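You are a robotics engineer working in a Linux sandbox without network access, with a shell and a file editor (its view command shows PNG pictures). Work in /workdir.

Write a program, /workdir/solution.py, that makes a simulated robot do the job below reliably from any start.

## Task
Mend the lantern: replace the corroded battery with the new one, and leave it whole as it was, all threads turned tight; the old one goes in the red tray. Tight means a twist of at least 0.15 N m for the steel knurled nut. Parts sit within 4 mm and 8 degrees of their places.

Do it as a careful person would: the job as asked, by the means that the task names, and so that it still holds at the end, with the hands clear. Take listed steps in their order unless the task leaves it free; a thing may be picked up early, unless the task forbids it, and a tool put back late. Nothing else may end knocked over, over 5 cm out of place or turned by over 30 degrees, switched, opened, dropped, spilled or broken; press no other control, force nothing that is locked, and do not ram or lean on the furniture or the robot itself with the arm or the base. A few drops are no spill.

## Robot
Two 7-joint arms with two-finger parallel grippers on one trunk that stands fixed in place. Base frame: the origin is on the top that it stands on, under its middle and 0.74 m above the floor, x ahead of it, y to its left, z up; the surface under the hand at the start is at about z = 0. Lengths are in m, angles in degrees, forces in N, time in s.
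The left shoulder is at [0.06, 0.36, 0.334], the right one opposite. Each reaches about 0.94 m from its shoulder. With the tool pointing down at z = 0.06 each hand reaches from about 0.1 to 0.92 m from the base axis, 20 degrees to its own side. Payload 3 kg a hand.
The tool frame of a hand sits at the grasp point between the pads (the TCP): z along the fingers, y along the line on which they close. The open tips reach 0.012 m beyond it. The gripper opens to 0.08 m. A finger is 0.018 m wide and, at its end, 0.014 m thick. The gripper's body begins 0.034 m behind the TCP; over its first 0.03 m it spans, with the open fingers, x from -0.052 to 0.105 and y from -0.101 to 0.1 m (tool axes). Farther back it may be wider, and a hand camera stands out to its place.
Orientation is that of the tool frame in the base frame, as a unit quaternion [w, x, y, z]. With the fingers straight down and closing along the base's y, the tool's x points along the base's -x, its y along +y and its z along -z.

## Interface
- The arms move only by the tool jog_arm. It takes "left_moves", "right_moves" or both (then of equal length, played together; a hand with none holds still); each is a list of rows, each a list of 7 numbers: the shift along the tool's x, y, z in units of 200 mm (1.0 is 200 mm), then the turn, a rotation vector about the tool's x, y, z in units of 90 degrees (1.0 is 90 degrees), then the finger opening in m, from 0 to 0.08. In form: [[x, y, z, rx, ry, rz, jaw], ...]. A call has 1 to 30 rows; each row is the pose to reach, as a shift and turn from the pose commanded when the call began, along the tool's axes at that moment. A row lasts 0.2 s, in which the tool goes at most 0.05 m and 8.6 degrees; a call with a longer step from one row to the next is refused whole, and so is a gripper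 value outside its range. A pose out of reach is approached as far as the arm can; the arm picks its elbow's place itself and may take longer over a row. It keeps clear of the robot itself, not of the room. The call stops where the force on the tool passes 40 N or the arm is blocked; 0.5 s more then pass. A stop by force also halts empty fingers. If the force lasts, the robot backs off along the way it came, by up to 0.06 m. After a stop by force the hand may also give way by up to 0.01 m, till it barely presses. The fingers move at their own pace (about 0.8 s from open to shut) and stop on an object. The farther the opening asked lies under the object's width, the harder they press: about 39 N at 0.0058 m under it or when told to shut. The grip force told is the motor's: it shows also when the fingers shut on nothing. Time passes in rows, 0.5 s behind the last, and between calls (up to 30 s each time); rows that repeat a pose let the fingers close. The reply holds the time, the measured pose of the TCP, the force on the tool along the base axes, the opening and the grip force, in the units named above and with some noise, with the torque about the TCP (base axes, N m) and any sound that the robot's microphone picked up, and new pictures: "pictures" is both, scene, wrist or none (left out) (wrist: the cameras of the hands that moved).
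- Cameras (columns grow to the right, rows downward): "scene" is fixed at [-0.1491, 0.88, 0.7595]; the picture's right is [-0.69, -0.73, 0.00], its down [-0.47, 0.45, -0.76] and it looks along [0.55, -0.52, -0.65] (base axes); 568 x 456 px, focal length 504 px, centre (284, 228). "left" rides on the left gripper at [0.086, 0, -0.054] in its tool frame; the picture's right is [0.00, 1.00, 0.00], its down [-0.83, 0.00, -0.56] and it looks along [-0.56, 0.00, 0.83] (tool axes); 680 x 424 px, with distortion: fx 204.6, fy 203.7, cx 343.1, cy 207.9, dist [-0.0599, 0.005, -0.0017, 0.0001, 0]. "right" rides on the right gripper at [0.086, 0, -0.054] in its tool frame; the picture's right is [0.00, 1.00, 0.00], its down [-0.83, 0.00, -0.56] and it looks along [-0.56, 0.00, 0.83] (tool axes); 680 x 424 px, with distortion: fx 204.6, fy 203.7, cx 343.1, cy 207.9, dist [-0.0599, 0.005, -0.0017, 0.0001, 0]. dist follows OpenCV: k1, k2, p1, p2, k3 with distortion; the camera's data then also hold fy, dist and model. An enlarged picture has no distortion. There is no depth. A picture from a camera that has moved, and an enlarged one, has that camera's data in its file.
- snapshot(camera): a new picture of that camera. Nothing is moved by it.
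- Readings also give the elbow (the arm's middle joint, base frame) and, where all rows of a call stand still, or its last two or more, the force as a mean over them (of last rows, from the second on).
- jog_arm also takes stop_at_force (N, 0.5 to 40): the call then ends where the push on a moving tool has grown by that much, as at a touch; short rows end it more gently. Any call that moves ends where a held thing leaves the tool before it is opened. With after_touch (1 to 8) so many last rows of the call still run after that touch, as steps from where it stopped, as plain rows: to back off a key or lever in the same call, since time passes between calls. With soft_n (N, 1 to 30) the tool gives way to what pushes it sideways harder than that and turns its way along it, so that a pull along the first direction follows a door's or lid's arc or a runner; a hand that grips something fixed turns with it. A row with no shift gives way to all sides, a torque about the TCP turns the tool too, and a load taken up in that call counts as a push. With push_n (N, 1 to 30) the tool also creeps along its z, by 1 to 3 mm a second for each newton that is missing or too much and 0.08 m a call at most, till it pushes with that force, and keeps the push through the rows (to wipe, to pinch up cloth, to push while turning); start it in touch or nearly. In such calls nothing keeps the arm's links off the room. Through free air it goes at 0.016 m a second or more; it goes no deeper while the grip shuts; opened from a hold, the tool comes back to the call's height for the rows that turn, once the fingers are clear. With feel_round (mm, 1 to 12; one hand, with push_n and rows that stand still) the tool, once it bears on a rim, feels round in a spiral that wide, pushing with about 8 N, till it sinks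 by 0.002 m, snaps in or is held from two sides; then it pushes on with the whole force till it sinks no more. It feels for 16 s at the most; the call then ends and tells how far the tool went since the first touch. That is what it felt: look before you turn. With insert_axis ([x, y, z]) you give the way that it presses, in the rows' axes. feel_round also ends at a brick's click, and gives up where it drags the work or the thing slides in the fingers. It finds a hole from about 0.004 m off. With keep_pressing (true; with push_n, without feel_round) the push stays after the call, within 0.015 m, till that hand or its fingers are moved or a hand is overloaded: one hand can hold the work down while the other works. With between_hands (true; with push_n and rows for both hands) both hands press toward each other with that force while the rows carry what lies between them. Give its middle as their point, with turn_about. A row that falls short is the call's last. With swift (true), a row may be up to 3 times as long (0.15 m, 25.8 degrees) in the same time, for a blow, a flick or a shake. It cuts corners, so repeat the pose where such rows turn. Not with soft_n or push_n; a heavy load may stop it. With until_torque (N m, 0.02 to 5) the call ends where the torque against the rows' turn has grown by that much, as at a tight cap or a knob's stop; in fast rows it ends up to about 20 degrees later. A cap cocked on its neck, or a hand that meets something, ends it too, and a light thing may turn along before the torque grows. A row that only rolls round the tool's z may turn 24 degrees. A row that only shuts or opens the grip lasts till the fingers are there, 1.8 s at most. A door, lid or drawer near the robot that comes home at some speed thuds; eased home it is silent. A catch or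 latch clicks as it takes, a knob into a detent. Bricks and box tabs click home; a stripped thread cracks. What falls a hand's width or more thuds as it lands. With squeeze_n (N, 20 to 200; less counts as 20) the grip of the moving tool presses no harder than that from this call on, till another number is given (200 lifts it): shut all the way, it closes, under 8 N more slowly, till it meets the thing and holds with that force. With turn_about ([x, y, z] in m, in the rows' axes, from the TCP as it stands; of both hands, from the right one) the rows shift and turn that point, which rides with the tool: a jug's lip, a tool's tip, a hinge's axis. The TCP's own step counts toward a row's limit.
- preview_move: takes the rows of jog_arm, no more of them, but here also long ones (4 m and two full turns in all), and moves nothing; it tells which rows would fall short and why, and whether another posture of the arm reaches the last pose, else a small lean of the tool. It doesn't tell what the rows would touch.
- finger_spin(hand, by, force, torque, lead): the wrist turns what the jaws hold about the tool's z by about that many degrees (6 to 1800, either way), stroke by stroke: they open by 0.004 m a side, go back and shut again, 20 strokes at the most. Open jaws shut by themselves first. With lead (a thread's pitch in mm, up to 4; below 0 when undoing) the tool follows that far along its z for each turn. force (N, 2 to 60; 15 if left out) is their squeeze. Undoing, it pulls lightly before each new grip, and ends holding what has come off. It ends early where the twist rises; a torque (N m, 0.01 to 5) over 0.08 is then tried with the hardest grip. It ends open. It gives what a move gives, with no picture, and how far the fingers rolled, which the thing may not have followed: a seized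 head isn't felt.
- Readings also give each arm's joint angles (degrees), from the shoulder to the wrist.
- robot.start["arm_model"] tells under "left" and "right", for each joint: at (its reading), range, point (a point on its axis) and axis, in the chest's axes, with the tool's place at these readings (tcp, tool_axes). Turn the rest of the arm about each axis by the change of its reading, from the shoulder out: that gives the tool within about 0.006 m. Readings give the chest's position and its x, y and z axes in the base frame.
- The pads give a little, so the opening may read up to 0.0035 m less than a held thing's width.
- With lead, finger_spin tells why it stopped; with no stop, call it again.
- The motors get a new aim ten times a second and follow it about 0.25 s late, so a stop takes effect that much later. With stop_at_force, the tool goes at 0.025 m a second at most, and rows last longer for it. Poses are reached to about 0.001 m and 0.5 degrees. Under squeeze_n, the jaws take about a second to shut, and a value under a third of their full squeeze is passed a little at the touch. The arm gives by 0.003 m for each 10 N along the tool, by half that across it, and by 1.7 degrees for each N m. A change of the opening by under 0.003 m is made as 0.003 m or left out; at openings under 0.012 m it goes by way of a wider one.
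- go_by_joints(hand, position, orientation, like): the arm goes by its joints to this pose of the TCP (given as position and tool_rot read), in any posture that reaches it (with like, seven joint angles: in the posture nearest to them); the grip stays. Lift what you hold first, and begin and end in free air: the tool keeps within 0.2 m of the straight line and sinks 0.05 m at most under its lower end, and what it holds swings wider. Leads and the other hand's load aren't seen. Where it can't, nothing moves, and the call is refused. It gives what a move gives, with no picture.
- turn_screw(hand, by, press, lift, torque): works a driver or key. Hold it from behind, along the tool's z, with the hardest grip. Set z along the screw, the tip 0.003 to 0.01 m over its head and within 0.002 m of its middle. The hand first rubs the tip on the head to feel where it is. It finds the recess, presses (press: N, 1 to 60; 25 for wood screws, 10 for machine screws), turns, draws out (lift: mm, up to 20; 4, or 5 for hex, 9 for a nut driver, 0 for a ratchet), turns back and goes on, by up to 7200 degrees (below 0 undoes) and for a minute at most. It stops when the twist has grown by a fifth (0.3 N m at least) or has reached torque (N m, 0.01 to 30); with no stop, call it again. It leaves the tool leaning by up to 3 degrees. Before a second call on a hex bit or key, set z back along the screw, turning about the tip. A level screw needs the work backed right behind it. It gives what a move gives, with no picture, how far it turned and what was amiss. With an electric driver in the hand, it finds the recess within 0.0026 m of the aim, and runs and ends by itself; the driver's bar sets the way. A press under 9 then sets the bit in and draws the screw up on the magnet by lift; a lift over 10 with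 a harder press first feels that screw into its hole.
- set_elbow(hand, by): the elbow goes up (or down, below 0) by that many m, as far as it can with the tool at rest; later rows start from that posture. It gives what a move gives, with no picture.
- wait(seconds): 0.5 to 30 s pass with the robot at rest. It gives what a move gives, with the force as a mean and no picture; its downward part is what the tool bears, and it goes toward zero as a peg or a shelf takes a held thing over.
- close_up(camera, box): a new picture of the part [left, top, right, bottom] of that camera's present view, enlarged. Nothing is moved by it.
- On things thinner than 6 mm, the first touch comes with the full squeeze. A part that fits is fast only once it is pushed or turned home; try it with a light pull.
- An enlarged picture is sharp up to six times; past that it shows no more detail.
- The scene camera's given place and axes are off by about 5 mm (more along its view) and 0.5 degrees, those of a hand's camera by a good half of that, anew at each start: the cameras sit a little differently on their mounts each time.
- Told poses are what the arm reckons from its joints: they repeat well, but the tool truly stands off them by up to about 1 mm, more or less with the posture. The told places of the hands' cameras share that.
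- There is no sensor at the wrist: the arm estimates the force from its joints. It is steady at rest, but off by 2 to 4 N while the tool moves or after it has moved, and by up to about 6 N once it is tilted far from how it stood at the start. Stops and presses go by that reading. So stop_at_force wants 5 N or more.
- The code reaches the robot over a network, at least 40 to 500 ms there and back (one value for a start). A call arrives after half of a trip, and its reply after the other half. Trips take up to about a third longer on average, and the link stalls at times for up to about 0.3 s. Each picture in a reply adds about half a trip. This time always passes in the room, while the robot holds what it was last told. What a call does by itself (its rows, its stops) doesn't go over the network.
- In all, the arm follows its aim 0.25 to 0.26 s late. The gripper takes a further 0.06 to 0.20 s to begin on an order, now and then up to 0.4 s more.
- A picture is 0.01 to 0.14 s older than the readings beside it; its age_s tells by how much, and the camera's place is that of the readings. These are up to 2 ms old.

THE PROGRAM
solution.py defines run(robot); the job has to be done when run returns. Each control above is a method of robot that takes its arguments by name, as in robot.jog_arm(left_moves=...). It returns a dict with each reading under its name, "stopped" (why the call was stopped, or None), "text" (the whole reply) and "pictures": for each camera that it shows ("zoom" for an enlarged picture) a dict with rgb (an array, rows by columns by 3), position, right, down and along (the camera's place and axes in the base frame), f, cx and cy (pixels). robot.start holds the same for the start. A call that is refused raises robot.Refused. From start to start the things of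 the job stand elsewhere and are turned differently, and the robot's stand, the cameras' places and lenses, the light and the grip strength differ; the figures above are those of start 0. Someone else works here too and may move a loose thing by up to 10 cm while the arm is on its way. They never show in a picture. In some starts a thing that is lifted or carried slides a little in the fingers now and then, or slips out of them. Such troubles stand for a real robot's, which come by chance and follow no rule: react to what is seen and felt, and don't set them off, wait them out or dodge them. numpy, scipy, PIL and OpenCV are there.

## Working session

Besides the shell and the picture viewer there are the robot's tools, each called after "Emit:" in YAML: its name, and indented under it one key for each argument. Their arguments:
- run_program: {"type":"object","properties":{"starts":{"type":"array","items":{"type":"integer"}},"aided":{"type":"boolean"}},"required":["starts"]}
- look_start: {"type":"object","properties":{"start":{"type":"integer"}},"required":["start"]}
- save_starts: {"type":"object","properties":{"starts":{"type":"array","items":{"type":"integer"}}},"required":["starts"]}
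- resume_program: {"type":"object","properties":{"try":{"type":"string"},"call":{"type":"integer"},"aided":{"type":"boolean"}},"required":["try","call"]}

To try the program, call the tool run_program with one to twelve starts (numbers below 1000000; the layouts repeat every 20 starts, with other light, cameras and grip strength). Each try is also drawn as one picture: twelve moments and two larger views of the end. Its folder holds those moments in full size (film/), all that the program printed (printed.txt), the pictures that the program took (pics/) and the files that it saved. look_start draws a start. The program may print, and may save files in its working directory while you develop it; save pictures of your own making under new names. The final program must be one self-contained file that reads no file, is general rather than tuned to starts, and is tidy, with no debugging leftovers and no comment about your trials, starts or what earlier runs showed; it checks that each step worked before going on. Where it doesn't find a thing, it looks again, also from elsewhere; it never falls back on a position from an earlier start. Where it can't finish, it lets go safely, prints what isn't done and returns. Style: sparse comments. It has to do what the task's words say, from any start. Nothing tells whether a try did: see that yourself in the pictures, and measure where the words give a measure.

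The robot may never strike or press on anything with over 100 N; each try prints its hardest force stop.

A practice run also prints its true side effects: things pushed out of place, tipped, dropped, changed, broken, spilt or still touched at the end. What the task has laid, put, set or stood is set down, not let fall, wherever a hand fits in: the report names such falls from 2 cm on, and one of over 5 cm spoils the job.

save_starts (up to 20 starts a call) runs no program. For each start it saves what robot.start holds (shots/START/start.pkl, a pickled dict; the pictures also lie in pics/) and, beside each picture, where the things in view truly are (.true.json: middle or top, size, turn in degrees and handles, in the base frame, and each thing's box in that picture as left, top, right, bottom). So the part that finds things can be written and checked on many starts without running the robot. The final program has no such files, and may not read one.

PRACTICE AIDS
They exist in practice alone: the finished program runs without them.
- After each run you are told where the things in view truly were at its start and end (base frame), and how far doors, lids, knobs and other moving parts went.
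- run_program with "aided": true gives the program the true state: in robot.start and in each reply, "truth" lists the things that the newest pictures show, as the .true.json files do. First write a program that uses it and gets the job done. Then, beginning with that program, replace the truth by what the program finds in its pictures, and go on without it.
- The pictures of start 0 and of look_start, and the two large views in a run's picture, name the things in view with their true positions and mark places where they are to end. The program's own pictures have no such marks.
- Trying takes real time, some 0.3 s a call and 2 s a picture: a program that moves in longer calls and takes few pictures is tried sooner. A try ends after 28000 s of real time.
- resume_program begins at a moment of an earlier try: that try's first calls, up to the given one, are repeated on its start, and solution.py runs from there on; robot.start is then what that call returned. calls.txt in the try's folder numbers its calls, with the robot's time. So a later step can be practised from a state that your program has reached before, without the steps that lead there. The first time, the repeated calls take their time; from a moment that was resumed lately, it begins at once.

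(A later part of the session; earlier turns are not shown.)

```bash
cd /workdir && cat src/motion.py src/camera.py src/shape.py
```

```text
from contextlib import suppress
from functools import cached_property, lru_cache
from itertools import product
from operator import itemgetter

import cv2
import numpy as np
from scipy import ndimage
from scipy.spatial import ConvexHull
from scipy.spatial.transform import Rotation

UP = np.array([0.0, 0.0, 1.0])
DOWN = np.diag([-1.0, 1.0, -1.0])


class Trouble(Exception):
    pass


def turn(axis, degrees):
    return Rotation.from_euler(axis, degrees, degrees=True).as_matrix()


def down(yaw, pitch=0.0):
    """Fingers down, hand camera looking toward yaw; pitch leans the wrist that way too."""
    return turn('z', yaw) @ turn('y', pitch) @ DOWN


def wrap(angle, period=360.0):
    return (angle + period / 2) % period - period / 2


def heading(v):
    return np.degrees(np.arctan2(v[..., 1], v[..., 0]))


def yaw_of(R):
    return heading(R[..., 1]) - 90


def lean_of(R):
    return np.arccos(np.clip(-R[2, 2], -1, 1))


def rotvec(R):
    return Rotation.from_matrix(R).as_rotvec()


def spin(v):
    return Rotation.from_rotvec(v).as_matrix()


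class Pose:
    """A pose; for weighing many at once, p and R may be stacks."""

    def __init__(self, p, R=np.eye(3)):
        self.p, self.R = np.array(p, float), R

    def __matmul__(self, other):
        return Pose(self.p + self.R @ other.p, self.R @ other.R)

    def __getitem__(self, index):
        return Pose(self.p[index], self.R[index])

    def place(self, points):
        return np.asarray(points, float) @ np.swapaxes(self.R, -1, -2) + (self.p if self.p.ndim == 1 else self.p[:, None])

    def local(self, points):
        return (np.asarray(points, float) - self.p) @ self.R

    def inverse(self):
        return Pose(self.local(np.zeros(3)), self.R.T)

    def nudged(self, d):
        return Pose(self.p + d[:3], spin(d[3:]) @ self.R)

    def way_to(self, other):
        return np.concatenate([other.p - self.p, rotvec(other.R @ self.R.T)])

    def apart(self, other):
        """Distance and angle."""
        d = self.way_to(other)
        return np.array([np.linalg.norm(d[:3]), np.degrees(np.linalg.norm(d[3:]))])

    def raised(self, height):
        return Pose(self.p + UP * height, self.R)

    def at_least(self, z):
        return self.raised(max(z - self.p[2], 0))

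    def backed(self, length):
        return Pose(self.p - self.R[..., 2] * length, self.R)

    def turned(self, degrees):
        return Pose(self.p, turn('z', degrees) @ self.R)

    @property
    def yaw(self):
        return heading(self.R[:, 0])


def standing(x, y, z=0.0, yaw=0.0):
    return Pose([x, y, z], turn('z', yaw))


def every(places, turns):
    return Pose(np.repeat(places, len(turns), 0), np.tile(turns, (len(places), 1, 1)))


class Arm:
    WRIST, CRANK = 0.207, 0.088
    FOREARM = np.array([(inward, right, rise) for right in np.linspace(-0.07, 0.13, 7)
                        for inward, rise in ((0.03, -0.02), (0.05, -0.05), (0.09, -0.065), (0.14, -0.045), (0.18, -0.01))])

    def __init__(self, robot, hand):
        self.robot, self.hand, self.jaw = robot, hand, 0.08
        self.shoulder = np.add(robot.start['chest position'], robot.start['arm_model'][hand]['point'][0])
        self.mid_roll = -45 if hand == 'left' else 45
        self.read(robot.start)
        self.aim = self.tool

    def read(self, reply):
        w, x, y, z = reply[self.hand + '_tool_rot']
        self.tool = Pose(reply[self.hand + '_position'], Rotation.from_quat([x, y, z, w]).as_matrix())
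        self.width, self.load = reply[self.hand + '_width'], reply[self.hand + '_ft_force'][2]
        self.joints = np.array(reply[self.hand + '_joint angles'])
        return reply['stopped']

    def reaches(self, tool, margin=0.0):
        """Whether the tool can stand so, and come there from above."""
        to_shoulder = np.array([self.shoulder - tool.backed(self.WRIST).p - UP * rise for rise in np.linspace(0, 0.16, 5)])
        along = np.sum(to_shoulder * tool.R[..., 2], -1)
        span = np.hypot(along, np.sqrt(np.sum(to_shoulder ** 2, -1) - along ** 2) - self.CRANK)
        roll = wrap(yaw_of(tool.R) - heading(tool.p - self.shoulder) - self.mid_roll)
        within = (span > 0.219 + margin) & (span < 0.67 - margin) & (along > -0.75 * span)
        return within.all(0) & (np.abs(roll) < 154 - 800 * margin)

    def underside(self, tool, opening):
        """Points under the hand, the wrist and the forearm."""
        wrist = tool.backed(self.WRIST).p
        inward = (self.shoulder - wrist) * [1, 1, 0]
        inward /= np.linalg.norm(inward, axis=-1, keepdims=True)
        axes = np.stack(np.broadcast_arrays(inward, np.cross(UP, inward), UP), -1)
        return np.concatenate([tool.place(hand_points(opening)), Pose(wrist, axes).place(self.FOREARM)], -2)

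    def polar(self, pose):
        """The wrist's bearing, distance and height from the shoulder, the tool's lean, and its roll."""
        wrist = pose.backed(self.WRIST).p - self.shoulder
        R = turn('z', -heading(wrist)) @ pose.R
        lean = np.cross(R[:, 2], UP)
        lean /= np.sinc(lean_of(R) / np.pi)
        roll = wrap(yaw_of(spin(-lean) @ R) - self.mid_roll)
        return np.array([heading(wrist), np.hypot(*wrist[:2]), wrist[2], *lean, roll])

    def from_polar(self, bearing, distance, height, *lean_and_roll):
        *lean, roll = lean_and_roll
        arm = Pose(self.shoulder, turn('z', bearing)) @ Pose([distance, 0, height], spin(lean) @ down(roll + self.mid_roll))
        return arm.backed(-self.WRIST)

    def steps(self, way, step, arc=False):
        """Poses along the way, no more than step apart; with arc, the way leads round the shoulder."""
        poses = []
        for start, end in zip(way, way[1:]):
            def pose(t):
                if arc:
                    return self.from_polar(*(self.polar(start) * (1 - t) + self.polar(end) * t))
                return start.nudged(start.way_to(end) * t)

            pace = 100 * np.max([pose(t).apart(pose(t + 0.01)) for t in (0, 0.5, 0.99)], 0)
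            n = max(1, int(np.ceil(np.max(pace / [step, min(8.0, step * 400)]))))
            poses += [pose(k / n) for k in range(1, n + 1)]
        return poses

    def row(self, pose, jaw):
        step = self.aim.inverse() @ pose
        return [*(step.p / 0.2).tolist(), *(rotvec(step.R) / (np.pi / 2)).tolist(), float(jaw)]

    def jog(self, poses_and_jaws, pressing=False, **options):
        """Returns whether a touch ended the move. Rows count from the commanded pose, which aim keeps track of."""
        rows = [self.row(*item) for item in poses_and_jaws]
        stopped = self.read(self.robot.jog_arm(**{self.hand + '_moves': rows}, **options))
        self.aim, self.jaw = poses_and_jaws[-1]
        miss = np.max(self.aim.apart(self.tool) / [0.002, 1.7]) * (not pressing)
        self.aim = self.aim.nudged(self.aim.way_to(self.tool) * (1.0 if stopped or miss > 1 else 0.0 if pressing else 0.3))
        if stopped and 'force on the tool changed' in stopped:
            return True
        if stopped or miss > 3:
            raise Trouble(stopped or 'the arm fell short')
        return False

    def go(self, *way, jaw=None, step=0.04, arc=False, **options):
        poses = self.steps([self.aim, *way], step, arc)
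        jaw = self.jaw if jaw is None else jaw
        return any(self.jog([(pose, jaw) for pose in poses[k:k + 30]], **options) for k in range(0, len(poses), 30))

    def unwind(self):
        """Back to the pose and posture of the start, for a shoulder that has wound itself up."""
        position, orientation, like = (self.robot.start[f'{self.hand}_{key}'] for key in ('position', 'tool_rot', 'joint angles'))
        self.read(self.robot.go_by_joints(hand=self.hand, position=position, orientation=orientation, like=like))
        self.aim = self.tool

    def grip(self, jaw):
        self.jog([(self.aim, jaw)] * 2)


COLOURS = ('green', 'orange', 'red', 'dark', 'steel', 'casing', 'bench', 'tape')
BENCH = np.array([-0.055, 0.115])


def ramp(value, zero, one):
    return np.clip((value - zero) / (one - zero), 0, 1)


def chroma(rgb):
    return -np.diff(np.log(rgb + 8), axis=-1)


class Lens:
    """What is learnt about a camera: how it sits off its told place, and its colour cast."""

    def __init__(self):
        self.mount, self.cast = np.zeros(6), np.zeros(2)


class View:
    def __init__(self, picture, lens, hidden_by=()):
        self.rgb = np.array(picture['rgb'][..., :3], np.float32)
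        self.smooth = cv2.GaussianBlur(self.rgb, (0, 0), 0.8)
        self.size = np.array(self.rgb.shape[1::-1])
        axes = np.array([picture['right'], picture['down'], picture['along']], float)
        self.told = Pose(picture['position'], Rotation.from_matrix(axes.T).as_matrix())
        self.focal = np.array([picture['f'], picture.get('fy') or picture['f']], float)
        self.centre = np.array([picture['cx'], picture['cy']], float)
        self.dist = np.array(picture.get('dist', np.zeros(5)), float)
        self.lens, self.hidden_by = lens, list(hidden_by)

    @cached_property
    def colours(self):
        """How much each pixel looks like each of COLOURS."""
        level = self.smooth.mean(2)
        rg, gb = np.moveaxis(chroma(self.smooth) - self.lens.cast, 2, 0)
        tint = np.hypot(rg, gb)
        off_bench = np.hypot((gb - rg - BENCH[1] + BENCH[0]) / 2, (rg + gb - BENCH.sum()) / 2.5)
        bench = ramp(off_bench, 0.055, 0.025) * ramp(level, 50, 75)
        green = ramp(rg, -0.15, -0.32)
        return np.array([
            green,
            ramp(rg, 0.2, 0.4) * ramp(gb - 0.4 * rg, -0.03, 0.1),
            ramp(rg, 0.25, 0.5) * ramp(gb - 0.4 * rg, 0.05, -0.08),
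            ramp(level, 160, 60) * ramp(tint, 0.4, 0.2) * (1 - bench),
            np.maximum(ramp(level, 70, 110) * ramp(tint, 0.25, 0.12) * ramp(gb - rg, 0.14, 0.07), ramp(level, 215, 240)),
            np.maximum(ramp(tint, 0.35, 0.2) * (1 - bench), green),
            bench,
            ramp(gb - rg, 0.15, 0.25) * ramp(rg + gb, 0.1, 0.2) * ramp(rg, -0.15, -0.08) * ramp(level, 50, 75)], np.float32)

    @cached_property
    def bare(self):
        level = self.smooth.mean(2)
        spotless = ramp(level / (cv2.morphologyEx(level, cv2.MORPH_CLOSE, np.ones((13, 13))) + 1), 0.6, 0.8)
        return cv2.erode(cv2.medianBlur(self.colours[-2] + self.colours[-1], 5) * spotless, np.ones((3, 3)))

    def camera(self, extra=0.0):
        d = self.lens.mount + extra
        return self.told @ Pose(d[:3], spin(d[3:]))

    def project(self, points, extra=0.0):
        q = self.camera(extra).local(points)
        depth = np.maximum(q[..., 2], 1e-4)
        x, y = q[..., 0] / depth, q[..., 1] / depth
        k1, k2, p1, p2, k3 = self.dist
        r = np.minimum(x * x + y * y, 9.0)
        gain = 1 + r * (k1 + r * (k2 + r * k3))
        uv = np.stack([x * gain + 2 * p1 * x * y + p2 * (r + 2 * x * x),
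                       y * gain + p1 * (r + 2 * y * y) + 2 * p2 * x * y], -1)
        return np.clip(uv * self.focal + self.centre, -1e4, 1e4)

    def inside(self, uv, margin=2):
        return np.all((uv > margin) & (uv < self.size - 1 - margin), -1)

    def unhidden(self, points, things):
        eye, seen = self.camera().p, np.ones(len(points), bool)
        for shape, pose in [*things, *self.hidden_by]:
            seen &= ~shape.hides(pose.local(points), pose.local(eye))
        return seen


def lookup(image, uv, outside=0.0):
    flat = uv.astype(np.float32).reshape(-1, uv.shape[-2], 2)
    out = cv2.remap(image, flat, None, cv2.INTER_LINEAR, borderValue=(outside,) * 4)
    return out.reshape(uv.shape[:-1] + image.shape[2:])


def grid(centre, half, cell, z):
    x = centre[0] + np.arange(-half[0], half[0] + cell / 2, cell)
    y = centre[1] + np.arange(-half[1], half[1] + cell / 2, cell)
    return np.stack(np.broadcast_arrays(x[:, None], y[None, :], z), -1)


def box(x, y, z, corner=0.0):
    """Corner points in mm; x and y are half sizes or ranges, z is a range."""
    spans = [(-s, s) if np.isscalar(s) else s for s in (x, y, z)]
    rounding = [(1, 0, 0), (0, 1, 0), (0, 0, 1), (.707, .707, 0), (.707, 0, .707), (0, .707, .707)]
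    return np.unique([[spans[k][s[k]] + (2 * s[k] - 1) * corner * (d[k] - 1) for k in range(3)]
                      for s in np.ndindex(2, 2, 2) for d in rounding], axis=0)


def ring(x, radius, z, n=24):
    a = np.arange(n) * 2 * np.pi / n
    return np.stack([x + radius * np.cos(a), radius * np.sin(a), np.full(n, float(z))], -1)


def lathe(x, *profile):
    return np.vstack([ring(x, radius, z) for radius, z in profile])


def patch(x, y, z):
    return np.array([[x[0], -y, z], [x[1], -y, z], [x[1], y, z], [x[0], y, z]], float)


def spread(a, b, counts):
    """So many points along each of the lines from a to b, and the line that each lies on."""
    ends = np.cumsum(counts)
    at = np.arange(ends[-1])
    k = np.searchsorted(ends, at)
    return k, b[k] + (a - b)[k] * ((ends[k] - at) / counts[k])[:, None]


class Shape:
    """Convex pieces (colour, points in mm), and outlines on level faces with their colour on the left."""

    def __init__(self, pieces, marks=()):
        self.pieces, self.marks, self.planes, edges, tints = pieces, marks, [], [], []
        for colour, points in pieces:
            hull = ConvexHull(points / 1000)
            self.planes.append(np.unique(hull.equations.round(6), axis=0))
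            for i, k in np.ndindex(len(hull.simplices), 3):
                j = hull.neighbors[i, k]
                m, n = hull.equations[[i, j], :3]
                if j > i and m @ n < 0.9999:
                    edges.append([*hull.points[np.delete(hull.simplices[i], k)], m, n, (m + n) / 2])
                    tints.append(COLOURS.index(colour))
        for colour, points in marks:
            facing = UP if points[0, 2] > 0 else -UP
            for a, b in zip(points / 1000, np.roll(points, -1, 0) / 1000):
                edges.append([a, b, facing, facing, np.cross(b - a, UP) / np.linalg.norm(b - a)])
                tints.append(COLOURS.index(colour))
        self.a, self.b, self.m, self.n, self.out = np.array(edges).transpose(1, 0, 2)
        self.tint, self.bend = np.array(tints), np.sum(self.m * self.n, 1)
        self.corners = np.vstack([points for _, points in pieces]) / 1000
        self.middle = (self.corners.min(0) + self.corners.max(0)) / 2
        self.radius = np.linalg.norm(self.corners - self.middle, axis=1).max()

    def lying(self, R):
        """The pose that is turned by R and touches the bench, with its middle over the origin."""
        return Pose([*-R[:2] @ self.middle, -np.min(self.corners @ R[2])], R)

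    def hides(self, points, eye):
        hidden = np.zeros(len(points), bool)
        for planes in self.planes:
            start = points @ planes[:, :3].T + planes[:, 3] + 0.0002
            rise = (eye - points) @ planes[:, :3].T
            t = -start / np.where(np.abs(rise) < 1e-12, 1e-12, rise)
            hidden |= np.where(rise < 0, t, 0).max(1, initial=0) < np.where(rise >= 0, t, 1).min(1, initial=1)
        return hidden

    @cached_property
    def cloud(self):
        points = np.linspace(self.a, self.b, 11).reshape(-1, 3)
        points = np.vstack([points * [k, k, 1] for k in (1, 0.5, 0)])
        return points[np.unique((points / 0.012).round(), axis=0, return_index=True)[1]]

    def top(self, pose, points):
        """The height of the upper side at each point's place, and its colour (-1: the shape is not there)."""
        height, tint = np.zeros(points.shape[:-1]), np.full(points.shape[:-1], -1)
        for (colour, _), planes in zip(self.pieces, self.planes):
            slope = planes[:, :3] @ pose.R[2]
            slope[np.abs(slope) < 1e-6] = 1e-9
            z = -(pose.local(points * [1, 1, 0]) @ planes[:, :3].T + planes[:, 3]) / slope
            top = np.where(slope > 0, z, 9).min(-1)
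            higher = top > np.maximum(np.where(slope < 0, z, -9).max(-1), height)
            height[higher], tint[higher] = top[higher], COLOURS.index(colour)
        return height, tint

    def from_above(self, pose):
        """Points on the upper side with their colours, and points just beside the shape."""
        corners = pose.place(self.corners)
        low, high = corners.min(0), corners.max(0)
        cell = np.sqrt(np.prod((high - low)[:2])) / 14
        points = grid((low + high) / 2, (high - low) / 2 + 2.5 * cell, cell, 0.0)
        points[..., 2], tint = self.top(pose, points)
        own = pose.local(points)
        for colour, outline in self.marks:
            a = outline / 1000
            left = np.cross(np.roll(a, -1, 0) - a, own[..., None, :] - a)[..., 2] > 0
            tint[left.all(2) & (np.abs(own[..., 2] - a[0, 2]) < 0.002)] = COLOURS.index(colour)
        gap, nearest = ndimage.distance_transform_edt(tint < 0, return_indices=True)
        points[..., 2] = points[tuple(nearest)][..., 2]
        return points[tint >= 0], tint[tint >= 0], points[(gap > 1.2) & (gap < 2.3)]

    def facing(self, eye):
        """Which edges show from the eye, and which of them are creases."""
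        first, second = (eye @ normal.T > np.sum(self.a * normal, 1) for normal in (self.m, self.n))
        crease = first & second & (self.bend < 0.5)
        return (first != second) | crease | (first & (self.bend == 1)), crease

    def outline(self, pose, view, spacing, others=()):
        """Points on the edges in view, the outward way in the picture, and the colour that ends there (-1: none)."""
        shown, crease = self.facing(pose.local(view.camera().p))
        shown = np.flatnonzero(shown)
        a, b = pose.place(self.a[shown]), pose.place(self.b[shown])
        k, points = spread(a, b, np.linalg.norm(view.project(a) - view.project(b), axis=1).clip(1e-6, 600) / spacing)
        uv = view.project(points)
        across = (view.project(points + (b - a)[k] * 0.01) - uv)[:, ::-1] * [-1, 1]
        outward = view.project(points + self.out[shown[k]] @ pose.R.T * 1e-4) - uv
        across *= (np.sign(np.sum(across * outward, 1)) / (np.linalg.norm(across, axis=1) + 1e-12))[:, None]
        keep = view.inside(uv) & view.unhidden(points, [(self, pose), *others])
        return points[keep], across[keep], np.where(crease, -1, self.tint)[shown[k]][keep]


def nearest_edges(view, uv, across, tint, reach):
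    """For each point the offset in pixels to the likeliest edge across it, and a weight for that."""
    offsets = np.arange(-reach - 3, reach + 3.1, 0.5)
    line = uv[:, None] + offsets[:, None] * across[:, None]
    side = across[:, None, ::-1] * [-1, 1]
    profile = sum(lookup(view.smooth, line + k * side) for k in (-1.2, 0, 1.2)) / 3
    slope = np.linalg.norm(profile[:, 6:-4] - profile[:, 4:-6], axis=2)
    before, here, after = slope[:, :-2], slope[:, 1:-1], slope[:, 2:]
    strength = here / (profile[:, 6:-6].mean(2) + 40)
    agrees = np.zeros_like(here)
    for k in set(tint) - {-1}:
        colour = lookup(view.colours[k], line[tint == k])
        agrees[tint == k] = colour[:, 1:-11] - colour[:, 11:-1]
    peak = (here > before) & (here >= after) & (strength > 0.025) & view.inside(line[:, 6:-6])
    worth = peak * strength / (strength + 0.1) * np.clip(0.25 + agrees, 0.03, 1)
    offsets = offsets[6:-6]
    k = np.argmax(worth * np.exp(-0.5 * (offsets / (0.7 * reach)) ** 2), 1)
    i = np.arange(len(uv))
    bow = np.minimum(before - 2 * here + after, -1e-6)[i, k]
    return offsets[k] + np.clip(0.25 * (before - after)[i, k] / bow, -0.5, 0.5), worth[i, k]


FLAT = np.diag([0.02, 0.02, 0, 0, 0, 0.3])
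FREE = np.diag([0.01, 0.01, 0.01, 0.3, 0.3, 0.3])
SLID = np.diag([0, 0, 0.005, 0, 0, 0])
STUCK = np.diag([0.001, 0.001, 0.02, 0.05, 0.05, 0.02])
MOUNT = np.array([0.003, 0.003, 0.003, 0.006, 0.006, 0.006])


def fit(shape, pose, views, doubt=FLAT, others=(), reach=0.004, calibrate=False):
    """Move the pose till the shape's edges lie on the pictures'; returns it and the share that do."""
    moved, share, lens = np.zeros(6), 0.0, views[0].lens
    for stage in (1, 1, 0.7, 0.5, 0.35, 0.25, 0.15, 0.1, 0, 0):
        H, g = np.eye(12), -np.concatenate([moved, lens.mount / MOUNT * calibrate])
        hits, total = 0.0, 1e-9
        for view in views:
            scale = view.focal[0] / np.linalg.norm(pose.place(shape.corners.mean(0)) - view.camera().p)
            span = int(np.clip(reach * stage * scale, 2, 30))
            points, across, tint = shape.outline(pose, view, 3, others)
            if len(points) < 5:
                continue
            uv = view.project(points)
            offset, worth = nearest_edges(view, uv, across, tint, span)
            shifts = [view.project(pose.nudged(d * 1e-3).place(pose.local(points))) for d in doubt.T]
            shifts += [view.project(points, d * 1e-3) for d in np.diag(MOUNT)] if calibrate else [uv] * 6
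            J = np.sum((np.array(shifts) - uv) * across, 2).T * 1e3
            weight = worth / (1 + (offset / (0.35 * span)) ** 2) / span
            H += J.T @ (J * weight[:, None])
            g += J.T @ (offset * weight)
            hits += np.sum((worth > 0) & (np.abs(offset) < max(1.0, 0.0005 * scale)))
            total += len(points)
        step = np.linalg.solve(H, g)
        pose, moved, share = pose.nudged(doubt @ step[:6]), moved + step[:6], hits / total
        lens.mount += step[6:] * MOUNT
    return pose, share


def best_fit(shape, guesses, view, doubt=FLAT, others=(), reach=0.004):
    best = (None, -1.0)
    for guess in guesses:
        best = max(best, fit(shape, guess, [view], doubt, others, reach), key=lambda found: found[1])
        if best[1] > 0.8:
            break
    return best


def aligned(shape, pose, views, others, reach=0.01):
    """The pose, shifted along the bench and turned a little, at which the most edges lie on the pictures' edges."""
    middle = Pose(pose.place(shape.middle))
    turns = [middle.turned(angle) @ middle.inverse() for angle in (0, -4, 4)]
    shifts, score = grid((0, 0), (reach, reach), reach / 5, 0.0).reshape(-1, 3), np.zeros((3, 121))
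    for view in views:
        scale = view.focal[0] / np.linalg.norm(middle.p - view.camera().p)
        points, across, tint = shape.outline(pose, view, max(3, scale / 400), others)
        if len(points):
            uv = view.project(np.array([turned.place(points) for turned in turns])[:, None] + shifts[:, None])
            inner, outer = (uv + side * across * max(1.2, scale * reach / 7) for side in (-1, 1))
            step = np.linalg.norm(lookup(view.smooth, inner) - lookup(view.smooth, outer), axis=-1)
            agrees = np.zeros_like(step)
            for k in set(tint) - {-1}:
                agrees[..., tint == k] = np.subtract(*(lookup(view.colours[k], at[:, :, tint == k]) for at in (inner, outer)))
            score += np.sum(step / (step + 25) * np.clip(0.5 + agrees, 0, 1), -1)
    i, j = np.unravel_index(score.argmax(), score.shape)
    return Pose(shifts[j]) @ turns[i] @ pose


def likeness(sight, views, R=np.eye(3), places=np.zeros((1, 3))):
    """How well the colours seen agree with a shape's sight from above, turned by R and moved to each of the places."""
    points, tint, beside = sight
    kinds, counts = np.unique(tint, return_counts=True)
    scores, weights = [], []
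    for view in views:
        uv = view.project(places[:, None] + points @ R.T)
        shares = [lookup(view.colours[k], uv[:, tint == k]).mean(1) for k in kinds]
        spill = lookup(view.colours[kinds[counts.argmax()]], view.project(places[:, None] + beside @ R.T)).mean(1)
        inner = np.exp(np.average(np.log(np.array(shares) + 0.05), 0, np.sqrt(counts)))
        scores.append(inner * (1 - 0.8 * spill))
        weights.append(view.inside(uv).mean(1) ** 2)
    return np.sum(np.multiply(scores, weights), 0) / (np.sum(weights, 0) + 0.3)


def search(shape, rest, views, centre, half, others, period, bench=None):
    """The likeliest poses of the shape resting that way within half of the centre, on the bench or on the others."""
    sight = points, tint, _ = shape.from_above(rest)
    cell = min(np.ptp(points[:, :2], axis=0).min() / 6, 0.008)
    places = grid(centre, half, cell, 0.0)
    places[..., 2] = np.max([places[..., 2], *[other.top(pose, places)[0] for other, pose in others]], 0)
    key = points[tint == tint.min()]
    seen = [lookup(v.colours[tint.min()], v.project(places + UP * np.median(key[:, 2])), np.nan) for v in views]
    away = ndimage.distance_transform_edt(np.nansum(np.subtract(seen, 0.5), 0) <= 0) * cell
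    places = places[(away < np.hypot(*key[:, :2].T).min() + 1.5 * cell) & (bench.is_open(places) if bench else True)]
    for twin in (pose.place(shape.middle) for other, pose in others if other is shape):
        places = places[np.linalg.norm((places - twin)[:, :2], axis=1) > 4 * cell]
    places = places[::len(places) // 3000 + 1]
    period = period if abs(rest.R[2, 2]) > 0.99 else 360
    yaws = np.arange(0, period, max(12, 60 * cell / np.abs(points[:, :2]).max()))
    scores = np.array([likeness(sight, views, turn('z', yaw), places) for yaw in yaws]) if len(places) else np.zeros(1)
    found = []
    while len(found) < 4 and scores.max() > 0.2:
        i, j = np.unravel_index(scores.argmax(), scores.shape)
        found.append((scores.max(), standing(*places[j], yaws[i]) @ rest))
        scores[np.ix_(np.abs(wrap(yaws - yaws[i], period)) < 30, np.linalg.norm(places - places[j], axis=1) < 0.02)] = 0
    return found


def on_edges(shape, poses, view, width):
    """For each of a stack of poses, how well its outline lies within width of edges of its colour."""
    length = np.linalg.norm(shape.b - shape.a, axis=1)
    k, points = spread(shape.a, shape.b, 100 * length / length.sum())
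    eyes = np.einsum('ni,nij->nj', view.camera().p - poses.p, poses.R)
    shown, crease = (flags[:, k] for flags in shape.facing(eyes))
    across = np.cross((shape.b - shape.a)[k], eyes[:, None] - points)
    across *= (width * np.sign(np.sum(across * shape.out[k], -1)) / np.linalg.norm(across, axis=-1))[..., None]
    sides = [view.project(poses.place(points + side * across)) for side in (-1, 1)]
    step = np.linalg.norm(np.subtract(*(lookup(view.smooth, uv) for uv in sides)), axis=-1)
    inner, outer = (lookup(view.colours[shape.tint[0]], uv) for uv in sides)
    return np.average(inner * step / (step + 25) * (1 - 0.5 * outer * ~crease) * view.inside(sides[1]), 1, shown)


def search_askew(shape, views, centre):
    """The likeliest pose of the shape turned anyhow near the centre, and that pose upside down."""
    rng, half = np.random.default_rng(0), min(shape.radius, 0.03)
    middles = centre * [1, 1, 0] + rng.uniform([-half, -half, 0], [half, half, 0.16], (30000, 3))
    odds = np.prod([lookup(view.colours[shape.tint[0]], view.project(middles)) + 0.1 for view in views], 0)
    middles, turns = rng.choice(middles, 10000, p=odds / odds.sum()), Rotation.random(10000, rng).as_matrix()
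    for width in np.geomspace(0.16, 0.03, 9):
        poses = Pose(middles - turns @ shape.middle, turns)
        score = np.sum([on_edges(shape, poses, view, width * shape.radius) for view in views], 0)
        sunk = poses.p[:, 2] + np.min(turns[:, 2] @ shape.corners.T, 1) < -2 * width * shape.radius
        best = np.repeat(np.argsort(sunk - score / len(views))[:200], 10)
        middles = rng.normal(middles[best], 0.6 * width * shape.radius)
        turns = spin(rng.normal(0, 0.8 * width, middles.shape)) @ turns[best]
    return [poses[best[0]] @ Pose(shape.middle, turn('x', angle)) @ Pose(-shape.middle) for angle in (0, 180)]


def judge(shape, guess, views, others, doubt=FLAT):
    """A score from edges and colours, the share of edges found, and the pose after a fit."""
    pose, share = fit(shape, aligned(shape, guess, views, others) if doubt is FLAT else guess, views, doubt, others, 0.006)
    return share * likeness(shape.from_above(pose), views)[0], share, pose
```

```bash
cd /workdir && cat src/parts.py src/bench.py src/plan.py
```

```text
STUD, STUD_TOP, CLEAR = 43, 0.147, 0.162
THREAD, LEAD = 2160, 0.001
STROKE, GAIN = 40, 77.5
HOVER, PUSH = 0.06, 0.0105
PROBES = [turn('z', 360 * k / n)[:, 0] * radius for radius, n in ((0.0009, 6), (0.0018, 12), (0.003, 12)) for k in range(n)]


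def holes(colour, radius, *heights, xs=(-STUD, STUD)):
    return [(colour, ring(x, radius, z)[::-1]) for x in xs for z in heights]


def lamp(*profile):
    return lathe(0, *profile)[:, [0, 2, 1]] * [1, -1, 1] + [0, 0, 40.4]


BATTERY = Shape([('casing', box(23.45, 23.45, (0, 100), 1.9)), *[('steel', lathe(x, (3, 100), (3, 104.9))) for x in (-13, 13)]],
                [('red', patch((-21.1, -5), 19.1, 100))])
BODY = Shape([('orange', box(51.35, 28.75, (0, 78))), ('orange', lamp((23, 28.75), (37, 60.9))),
              ('dark', lamp((39.3, 60.9), (39.3, 74.9))),
              *[('steel', lathe(x, (2.95, 78), (2.95, 145.9), (2.45, 146.7))) for x in (-STUD, STUD)]],
             [('dark', patch((-24.4, 24.4), 24.4, 78)), ('red', patch((-37.8, -27.8), 20, 78))])
BRIDGE = Shape([('green', box(48.6, 10.05, (0, 12)))],
               holes('green', 3.6, 0, 12) + holes('green', 4.6, 12, xs=(-13, 13))
               + [('orange', patch(x, 4.1, 12)) for x in ((-39.1, -17.9), (17.9, 39.1))])
HOOD = Shape([('orange', box(52.75, 28.85, (0, 47)))], [*holes('orange', 4.25, 47), ('orange', patch((-50.15, 50.15), 26.25, 0)[::-1])])
HANDLE = Shape([('dark', box(51.8, 11.85, (0, 6))), ('dark', box(6.5, 39.5, (0, 6))),
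                *[('dark', box(6.5, y, (6, 31))) for y in ((32.7, 39.5), (-39.5, -32.7))],
                ('dark', box(7.75, 41.8, (30.3, 43.9), 3.2))], holes('dark', 3.5, 0, 6))
NUT = Shape([('steel', lathe(0, (10.55, 2.65), (10.55, 14))), ('steel', lathe(0, (6, 0), (6, 2.65)))],
            holes('steel', 3.05, 0, 14, xs=(0,)))
TRAY = Shape([('red', np.vstack([box(65, 58, (0, 30)), box(58, 65, (0, 30)), box(63, 63, (0, 30))]))])
HOLLOW_TRAY = Shape([('red', box(62, 62, (0, 4)))]
                    + [('red', box((59, 65), 63, (0, 30)) @ turn('z', yaw)) for yaw in range(0, 360, 90)])
FILLING = Shape([('casing', box(42, 42, (0, 110)))])


@lru_cache
def joined(*parts):
    def moved(items, part):
        return [(colour, points + part.seat.p * 1000) for colour, points in items]
    return Shape([item for part in parts for item in moved(part.shape.pieces, part)])


def hand_shape(opening):
    y = opening * 500
    pad = box(9.5, (y, y + 14.5), (-9, 12))
    knuckle = np.vstack([box(9.5, (y + 4, y + 14.5), (-9, -8)), box(11, (y + 12, y + 26), (-24, -22))])
    root = box(12, (y + 2, y + 27), (-38, -23))
    fingers = [piece * [1, side, 1] for piece in (pad, knuckle, root) for side in (1, -1)]
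    return Shape([('casing', piece) for piece in (*fingers, box((-30, 22), 100, (-90, -36)))])


@lru_cache
def hand_points(opening):
    """The hand's underside in the tool frame."""
    y = opening / 2
    plates = [((0, s * (y + 0.007)), (0.009, 0.007), 0.012) for s in (1, -1)]
    plates += [((0, s * (y + 0.017)), (0.009, 0.009), -0.01) for s in (1, -1)]
    plates += [((0, 0), (0.027, 0.103), -0.035), ((-0.04, 0), (0.012, 0.018), -0.044), ((0.083, 0), (0.023, 0.02), -0.053),
               ((0, 0), (0.045, 0.045), -0.09), ((0.11, 0), (0.008, 0.02), -0.088), ((-0.04, 0.04), (0.03, 0.03), -0.118),
               ((0, 0), (0.06, 0.06), -0.16), ((0, 0), (0.07, 0.07), -0.24)]
    spaced = [[np.linspace(c - h, c + h, int(h / 0.011) + 2) for c, h in zip(centre, half)] + [[z]]
              for centre, half, z in plates]
    return np.vstack([np.stack(np.meshgrid(*axes), -1).reshape(-1, 3) for axes in spaced])


def strain(tool, opening):
    """The cost of a leaning hand; without bound where it would meet the bench."""
    lean, lowest = lean_of(tool.R), tool.p[2] + np.min(hand_points(opening) @ tool.R[2])
    return 0.3 * lean ** 2 + 2 * lean ** 4 if lean < 1.1 and lowest > 0.002 else np.inf


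class Grip(Pose):
    """The tool's pose on a part, the width between the pads there, and the cost of so poor a hold."""

    def __init__(self, p, R, width, cost=0.0, play=0.012):
        super().__init__(p, R)
        self.width, self.opening, self.cost = width, width + play, cost


def pinches(shape, axis, width, middle, span):
    """Grips from all round that close along the axis: on the middle, moved by span toward the hand (mm)."""
    y, grips = np.eye(3)['xyz'.index(axis)], {}
    for angle, back, side, least in product(range(0, 360, 10), (-0.008, 0.0, 0.004, 0.008), (1, -1), (0.01, 0.6)):
        z = turn(axis, angle) @ np.roll(y, 1)
        p = (middle - np.sign(z) * (np.abs(z) > least) * span) / 1000 - z * back
        grip = Grip(p, np.column_stack([side * np.cross(y, z), side * y, z]), width / 1000,
                    np.linalg.norm(p + z * back - shape.middle) + 1500 * (back + 0.008) ** 2)
        across, aside, deep = grip.local(shape.cloud).T
        in_the_way = (np.abs(across) < 0.014) & (deep < 0.016) & (np.abs(aside) > grip.width / 2 + 0.002)
        if deep.min() > -0.027 and not in_the_way.any():
            grips[angle, side, *p] = grip
    return list(grips.values())


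class Part:
    """seat: its pose on the lantern; grip: the plain one, which mounts it; rests: the ways it lies, upright first."""

    def __init__(self, name, shape, period=360, seat=(0.0, 0.0), grip=None, rests=(), pinch=()):
        self.name, self.shape, self.period, self.grip = name, shape, period, grip
        self.seat = standing(seat[0], 0, seat[1])
        self.rests = [shape.lying(turn('zy', angles)) for angles in ((0, 0), *rests)]
        self.grips = [grip, *[other for way in pinch for other in pinches(shape, *way)]]
        self.pose, self.slack = None, 0.0

    @property
    def middle(self):
        return self.pose.place(self.shape.middle)

    @property
    def stands(self):
        return self.pose.R[2, 2] > 0.999 and self.pose.p[2] < 0.006

    @property
    def proud(self):
        """How far above its seat a nut stands, slack degrees from tight."""
        return np.clip(self.slack, 0, THREAD) / 360 * LEAD

    def alike(self, pose):
        return [pose @ standing(0, 0, 0, yaw) for yaw in range(0, 360, self.period)]

    def releases(self, rest, hold, opening):
        """The ways to set it down at rest, as cost and pose: level, or tipped no farther than it will fall back."""
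        axis, poses = np.cross(UP, rest.R @ hold.R[:, 2]), []
        for tip in np.radians(np.arange(0, 51, 10)):
            R = spin(axis / (np.linalg.norm(axis) + 1e-9) * tip) @ rest.R
            pivot = self.shape.corners[np.argmin(self.shape.corners @ R[2])]
            poses.append(Pose(rest.place(pivot) * [1, 1, 0] - R @ pivot, R))
        rising = np.cumprod(np.diff([pose.place(self.shape.middle)[2] for pose in poses]) > 0)
        return [(strain(pose @ hold, opening) + 0.2 * k, pose) for k, pose in enumerate(poses[:max(1, rising.sum())])]

    @cached_property
    def to_go(self):
        """For each grip, the cost of setting down and taking anew till the plain grip is reached."""
        take = np.array([[strain(rest @ grip, grip.opening) + grip.cost for grip in self.grips] for rest in self.rests])
        leave = np.array([[min(cost for cost, _ in self.releases(rest, grip, grip.opening)) if (rest @ grip).R[2, 2] < 0.3
                           else np.inf for grip in self.grips] for rest in self.rests])
        to_go = np.array([0] + [np.inf] * (len(self.grips) - 1))
        for _ in range(4):
            to_go[1:] = np.min(leave + 3 + np.min(take + to_go, 1)[:, None], 0)[1:]
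        return to_go

    def takings(self, pose):
        return [(strain(pose @ grip, grip.opening) + grip.cost + to_go, grip) for grip, to_go in zip(self.grips, self.to_go)]

    def choice(self, pose):
        """The best of the takings from each direction, the cheapest first."""
        best = {grip.R.tobytes(): (cost, grip) for cost, grip in sorted(self.takings(pose), key=itemgetter(0))[::-1]}
        return sorted(best.values(), key=itemgetter(0))[:40]


class Bench:
    """Heights of all that stands on the bench, carved from where the pictures show its bare top."""
    CELL, LEVEL, LEVELS = 0.005, 0.01, 28

    def __init__(self, views, shoulder, chest, known):
        self.cells = grid(shoulder[:2] + [0.3, 0.0], (0.36, 0.55), self.CELL, 0.0)
        self.height = np.full(self.cells.shape[:2], self.LEVELS * self.LEVEL, np.float32)
        for z in np.arange(self.LEVELS)[::-1] * self.LEVEL:
            self.height[np.max([lookup(v.bare, v.project(self.cells + UP * z)) for v in views], 0) > 0.55] = z
        explained = np.max([self.cover(*thing) for thing in known], 0) > 0
        near = ndimage.binary_dilation(explained, iterations=14)
        explained[near] |= ~np.any([v.unhidden(self.cells[near], known) for v in views], 0)
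        self.height[ndimage.distance_transform_edt(~explained) < 4] = 0
        for column, radius, height in ((shoulder, 0.11, 0.01), (shoulder, 0.075, 0.28), (chest, 0.09, 0.08)):
            self.height[np.linalg.norm((self.cells - column)[..., :2], axis=2) < radius] = height

    def index(self, points):
        ij = np.round((points[..., :2] - self.cells[0, 0, :2]) / self.CELL).astype(int)
        return tuple(np.moveaxis(np.clip(ij, 0, np.array(self.height.shape) - 1), -1, 0))

    def cover(self, shape, pose):
        height = np.zeros_like(self.height)
        for _, points in shape.pieces:
            corners = pose.place(points / 1000)
            piece = np.zeros_like(height)
            outline = cv2.convexHull(np.stack(self.index(corners)[::-1], -1).astype(np.int32))
            cv2.fillConvexPoly(piece, outline, float(corners[:, 2].max()))
            height = np.maximum(height, piece)
        return height

    def is_open(self, points):
        return ndimage.minimum_filter(self.height, 7)[self.index(points)] < 0.015

    def room(self, things):
        """A function that tells how near a set of points comes to anything as high as they."""
        height = np.max([self.height, *[self.cover(*thing) for thing in things]], 0)
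        layers = [(height <= max(z - 0.002, 0)).astype(np.uint8) for z in np.arange(0, 0.3, 0.0025)]
        gaps = (np.minimum([cv2.distanceTransform(layer, cv2.DIST_L2, 5) for layer in layers], 40) - 0.5) * self.CELL

        def gap(points):
            level = np.clip(points[..., 2] / 0.0025, 0, len(layers) - 1).astype(int)
            return gaps[(level, *self.index(points))].min(-1)
        return gap


def cramp(room):
    return np.where(room < 0.003, np.inf, 1000 * np.maximum(0.03 - room, 0) ** 2)


def cheapest(options, finish):
    """Options are (cost, ...), and finish gives (further cost, ...) for one; returns the least sum with what goes with it."""
    best = (np.inf,)
    for cost, *option in sorted(options, key=itemgetter(0)):
        if cost >= best[0]:
            break
        further, *result = finish(*option)
        best = min(best, (cost + further, *result), key=itemgetter(0))
    return best


def best_of(costs, poses):
    return (costs.min(), poses[costs.argmin()]) if len(costs) else (np.inf, None)


def chosen(best, complaint):
    if best[0] == np.inf:
        raise Trouble(complaint)
    return best[1] if len(best) == 2 else best[1:]


class Scene:
    """What is known of the things, and the choice of places and grips with room for the arm."""

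    def __init__(self, arm):
        self.arm, self.bench, self.failed = arm, None, []
        sides = [(0, 90), (90, 90), (0, 180)]
        self.body = Part('lantern', BODY)
        self.body.grips = [Grip(UP * 0.162, down(90, pitch), 0.016, pitch / 5000, 0.022) for pitch in range(25, 46, 5)]
        self.old, self.new = (
            Part(name, BATTERY, 360, (0, 0.005), Grip(UP * 0.0995, down(0), 0.047), sides,
                 [('x', 47, (0, 0, 50), (0, 15, 42)), ('y', 47, (0, 0, 50), (15, 0, 42))])
            for name in ('corroded battery', 'new battery'))
        self.bridge = Part('contact bridge', BRIDGE, 180, (0, 0.105), Grip(UP * 0.0145, down(0), 0.0194), sides,
                           [('y', 19.4, (0, 0, 6), (38, 0, 6)), ('z', 12, (0, 0, 6), (38, 4, 0))])
        self.hood = Part('hood', HOOD, 180, (0, 0.078), Grip(UP * 0.04, down(0), 0.058), sides,
                         [('y', 58, (0, 0, 23.5), (44, 0, 15)), ('z', 47, (0, 0, 23.5), (46, 22, 0))])
        self.handle = Part('handle', HANDLE, 180, (0, 0.125), Grip(UP * 0.038, down(90), 0.016),
                           [(0, 140), (58.5, 87), (-58.5, 87), (0, 180)],
                           [('x', 16, (0, 0, 37), (0, 30, 0)), ('y', 23.7, (0, 0, 3), (42, 0, 0))])
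        self.nuts = [Part('nut', NUT, 20, (x * STUD / 1000, 0.131), Grip(UP * 0.016, down(0), 0.0215, play=0.0075),
                          [(0, 90), (0, 180)], [('y', 21.5, (0, 0, 7.5), (0, 0, 3.5)), ('z', 14, (0, 0, 7), (0, 0, 0))]) for x in (-1, 1)]
        self.tray = Part('red tray', TRAY, 90)
        self.mounted = [self.old, self.bridge, self.hood, self.handle, *self.nuts]
        self.parts = [self.body, *self.mounted, self.new, self.tray]
        self.whole = joined(self.body, self.hood, self.handle, *self.nuts)

    def things(self, *without):
        return [(HOLLOW_TRAY if part is self.tray else part.shape, part.pose)
                for part in self.parts if part.pose and part not in without]

    def put_lantern(self, pose):
        for part in self.mounted:
            part.pose = pose @ (self.body.pose.inverse() @ part.pose if part.pose else part.seat)
        self.body.pose = pose

    def put(self, part, pose):
        if part is self.body:
            self.put_lantern(pose)
        else:
            part.pose = max(part.alike(pose), key=lambda alike: np.vdot(alike.R, (part.pose or pose).R))

    def seat(self, part):
        return (self.body.pose @ part.seat).raised(part.proud)

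    def seated(self, part):
        off = self.seat(part).inverse() @ part.pose
        return part in self.mounted and np.linalg.norm(off.p) < 0.0035 and off.R[2, 2] > 0.998

    def in_tray(self, part):
        return np.abs(self.tray.pose.local(part.middle)[:2]).max() < 0.045

    def room(self, *without):
        return self.bench.room(self.things(*without))

    def handy(self, p):
        """Whether the arm works there without stretching low or coming close to the trunk."""
        away = p - self.arm.shoulder
        return (p[..., 1] > 0.08) & (heading(away) > -50) & (np.linalg.norm(away[..., :2], axis=-1) < 0.5)

    def effort(self, gap, tool, opening, spare=0.004):
        """The cost of bringing the tool there: cramped, unhandy, where it failed before, or out of reach."""
        way = (tool, tool.backed(HOVER))
        cost = cramp(np.min([gap(self.arm.underside(pose, opening)) for pose in way], 0))
        cost += ~self.handy(tool.p)
        for other in self.failed:
            cost += (np.linalg.norm(tool.p - other.p, axis=-1) < 0.03) & (np.sum(tool.R * other.R, (-1, -2)) > 2.9)
        return np.where(np.all([self.arm.reaches(pose, spare) for pose in way], 0), cost, np.inf)

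    def spots(self, gap, places, yaws, cloud, tools):
        """The poses on the places that have room for a cloud of points and for the tool's poses with it, and their costs."""
        spots = every(places[gap(places[:, None]) > 0.01], [turn('z', yaw) for yaw in yaws])
        spots = spots[np.all([self.arm.reaches(spots @ tool) for tool, _ in tools], 0)]
        costs = cramp(gap(spots.place(cloud)) - 0.004)
        for tool, opening in tools:
            spots, costs = spots[costs < np.inf], costs[costs < np.inf]
            costs = np.maximum(costs, self.effort(gap, spots @ tool, opening, 0.008))
        return spots[costs < np.inf], costs[costs < np.inf]

    def parking(self, part, hold, opening):
        """The part's pose as it is let go and as it then lies: near the lantern, and nearer to its plain grip."""
        gap = self.bench.room([*self.things(part), (FILLING, self.tray.pose)])
        places = self.bench.cells[::3, ::3]
        places = places[self.handy(places)]

        def lay(release, rest, takings):
            spots, costs = self.spots(gap, places, range(0, 360, 20), rest.place(part.shape.cloud), [(release @ hold, opening)])
            costs += 3 * np.sum((spots.p - self.body.pose.p) ** 2, 1) - 0.003 * np.sum((spots @ release).R * part.pose.R, (1, 2))
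            cost, *spot = cheapest(takings, lambda grip: best_of(
                costs + self.effort(gap, spots @ rest @ grip, grip.opening, 0.008), spots))
            return cost - takings[0][0], *[pose @ way for pose in spot for way in (release, rest)]

        options = []
        for rest in part.rests:
            takings = part.choice(rest)
            options += [(cost + takings[0][0], release, rest, takings) for cost, release in part.releases(rest, hold, opening)]
        return chosen(cheapest(options, lay), f'no free place for the {part.name}')

    def best_grip(self, part):
        """The grip that leads soonest to the plain one, if any is in reach; a nut is taken to stand as suits that grip."""
        gap, poses = self.room(part), part.alike(part.pose) if part in self.nuts else [part.pose]

        def finish(pose, grip):
            return self.effort(gap, pose @ grip, grip.opening) + (pose @ grip).apart(self.arm.tool)[1] / 20000, pose, grip
        cost, *choice = cheapest([(cost, pose, grip) for pose in poses for cost, grip in part.takings(pose)], finish)
        if cost < np.inf:
            part.pose, grip = choice
            return grip

    def lantern_grip(self, *poses):
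        gap = self.room(self.body, *self.mounted)
        return chosen(cheapest([(grip.cost, grip) for grip in self.body.grips],
                               lambda grip: (max(self.effort(gap, pose @ grip, grip.opening) for pose in poses), grip)),
                      'no grip on the lantern is in reach')

    def work_place(self, hold, loose):
        """Where the upright hand reaches the whole lantern, with a free way there and room round a loose part."""
        gap, start = self.room(self.body, *self.mounted), self.body.pose
        tools = [(hold, hold.opening)] + [(part.seat @ part.grip, part.grip.opening) for part in (self.old, self.handle)]
        tools += [(nut.seat @ nut.grip.turned(side * STROKE), nut.grip.opening) for nut in self.nuts for side in (-1, 1)]
        places = grid(start.p + [0.08, 0, 0], (0.14, 0.2), 0.01, 0.0).reshape(-1, 3)
        spots, costs = self.spots(gap, places, start.yaw + np.arange(-60, 61, 10), self.whole.cloud, tools)
        costs += np.linalg.norm(spots.p - start.p, axis=1) + 0.0005 * np.abs(wrap(heading(spots.R[..., 0]) - start.yaw))

        def finish(pose):
            way = np.array([gap((tool @ hold.inverse()).place(self.whole.cloud))
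                            for tool in self.arm.steps([start @ hold, pose @ hold], 0.015)]).clip(0.003)
            beside = np.linalg.norm((pose.place(BODY.cloud) - loose.middle)[:, :2], axis=1).min()
            return np.mean(cramp(way)) + cramp(2 * way.min()) + 3 * (way.min() == 0.003) + 50 * max(0.12 - beside, 0) ** 2, pose
        return chosen(cheapest([(costs[k], spots[k]) for k in costs.argsort()[:600]], finish),
                      'no free place to work on the lantern')

    def tray_place(self, part, hold, opening):
        """The old battery's pose as it is let go in the tray, leaning no more than reach demands, and as it then stands."""
        gap = self.room(part)
        places = every(self.tray.pose.place(grid((0, 0), (0.02, 0.02), 0.01, 0.004).reshape(-1, 3)), [np.eye(3)])
        outward = turn('z', heading(self.tray.pose.p - self.arm.shoulder))[:, 1]

        def finish(lean, yaw):
            release = part.shape.lying(spin(outward * np.radians(lean)) @ turn('z', yaw))
            cost, place = best_of(self.effort(gap, places @ release @ hold, opening, 0.008)
                                  + np.linalg.norm(places.p - self.tray.pose.p, axis=1), places)
            return cost, place @ release, place @ standing(*release.p[:2], 0, yaw)
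        return chosen(cheapest([(0.01 * lean + 0.0001 * abs(wrap(yaw - part.pose.yaw)), lean, yaw)
                                for lean, yaw in product(range(0, 17, 2), range(0, 360, 15))], finish),
                      'the tray is out of reach')
```

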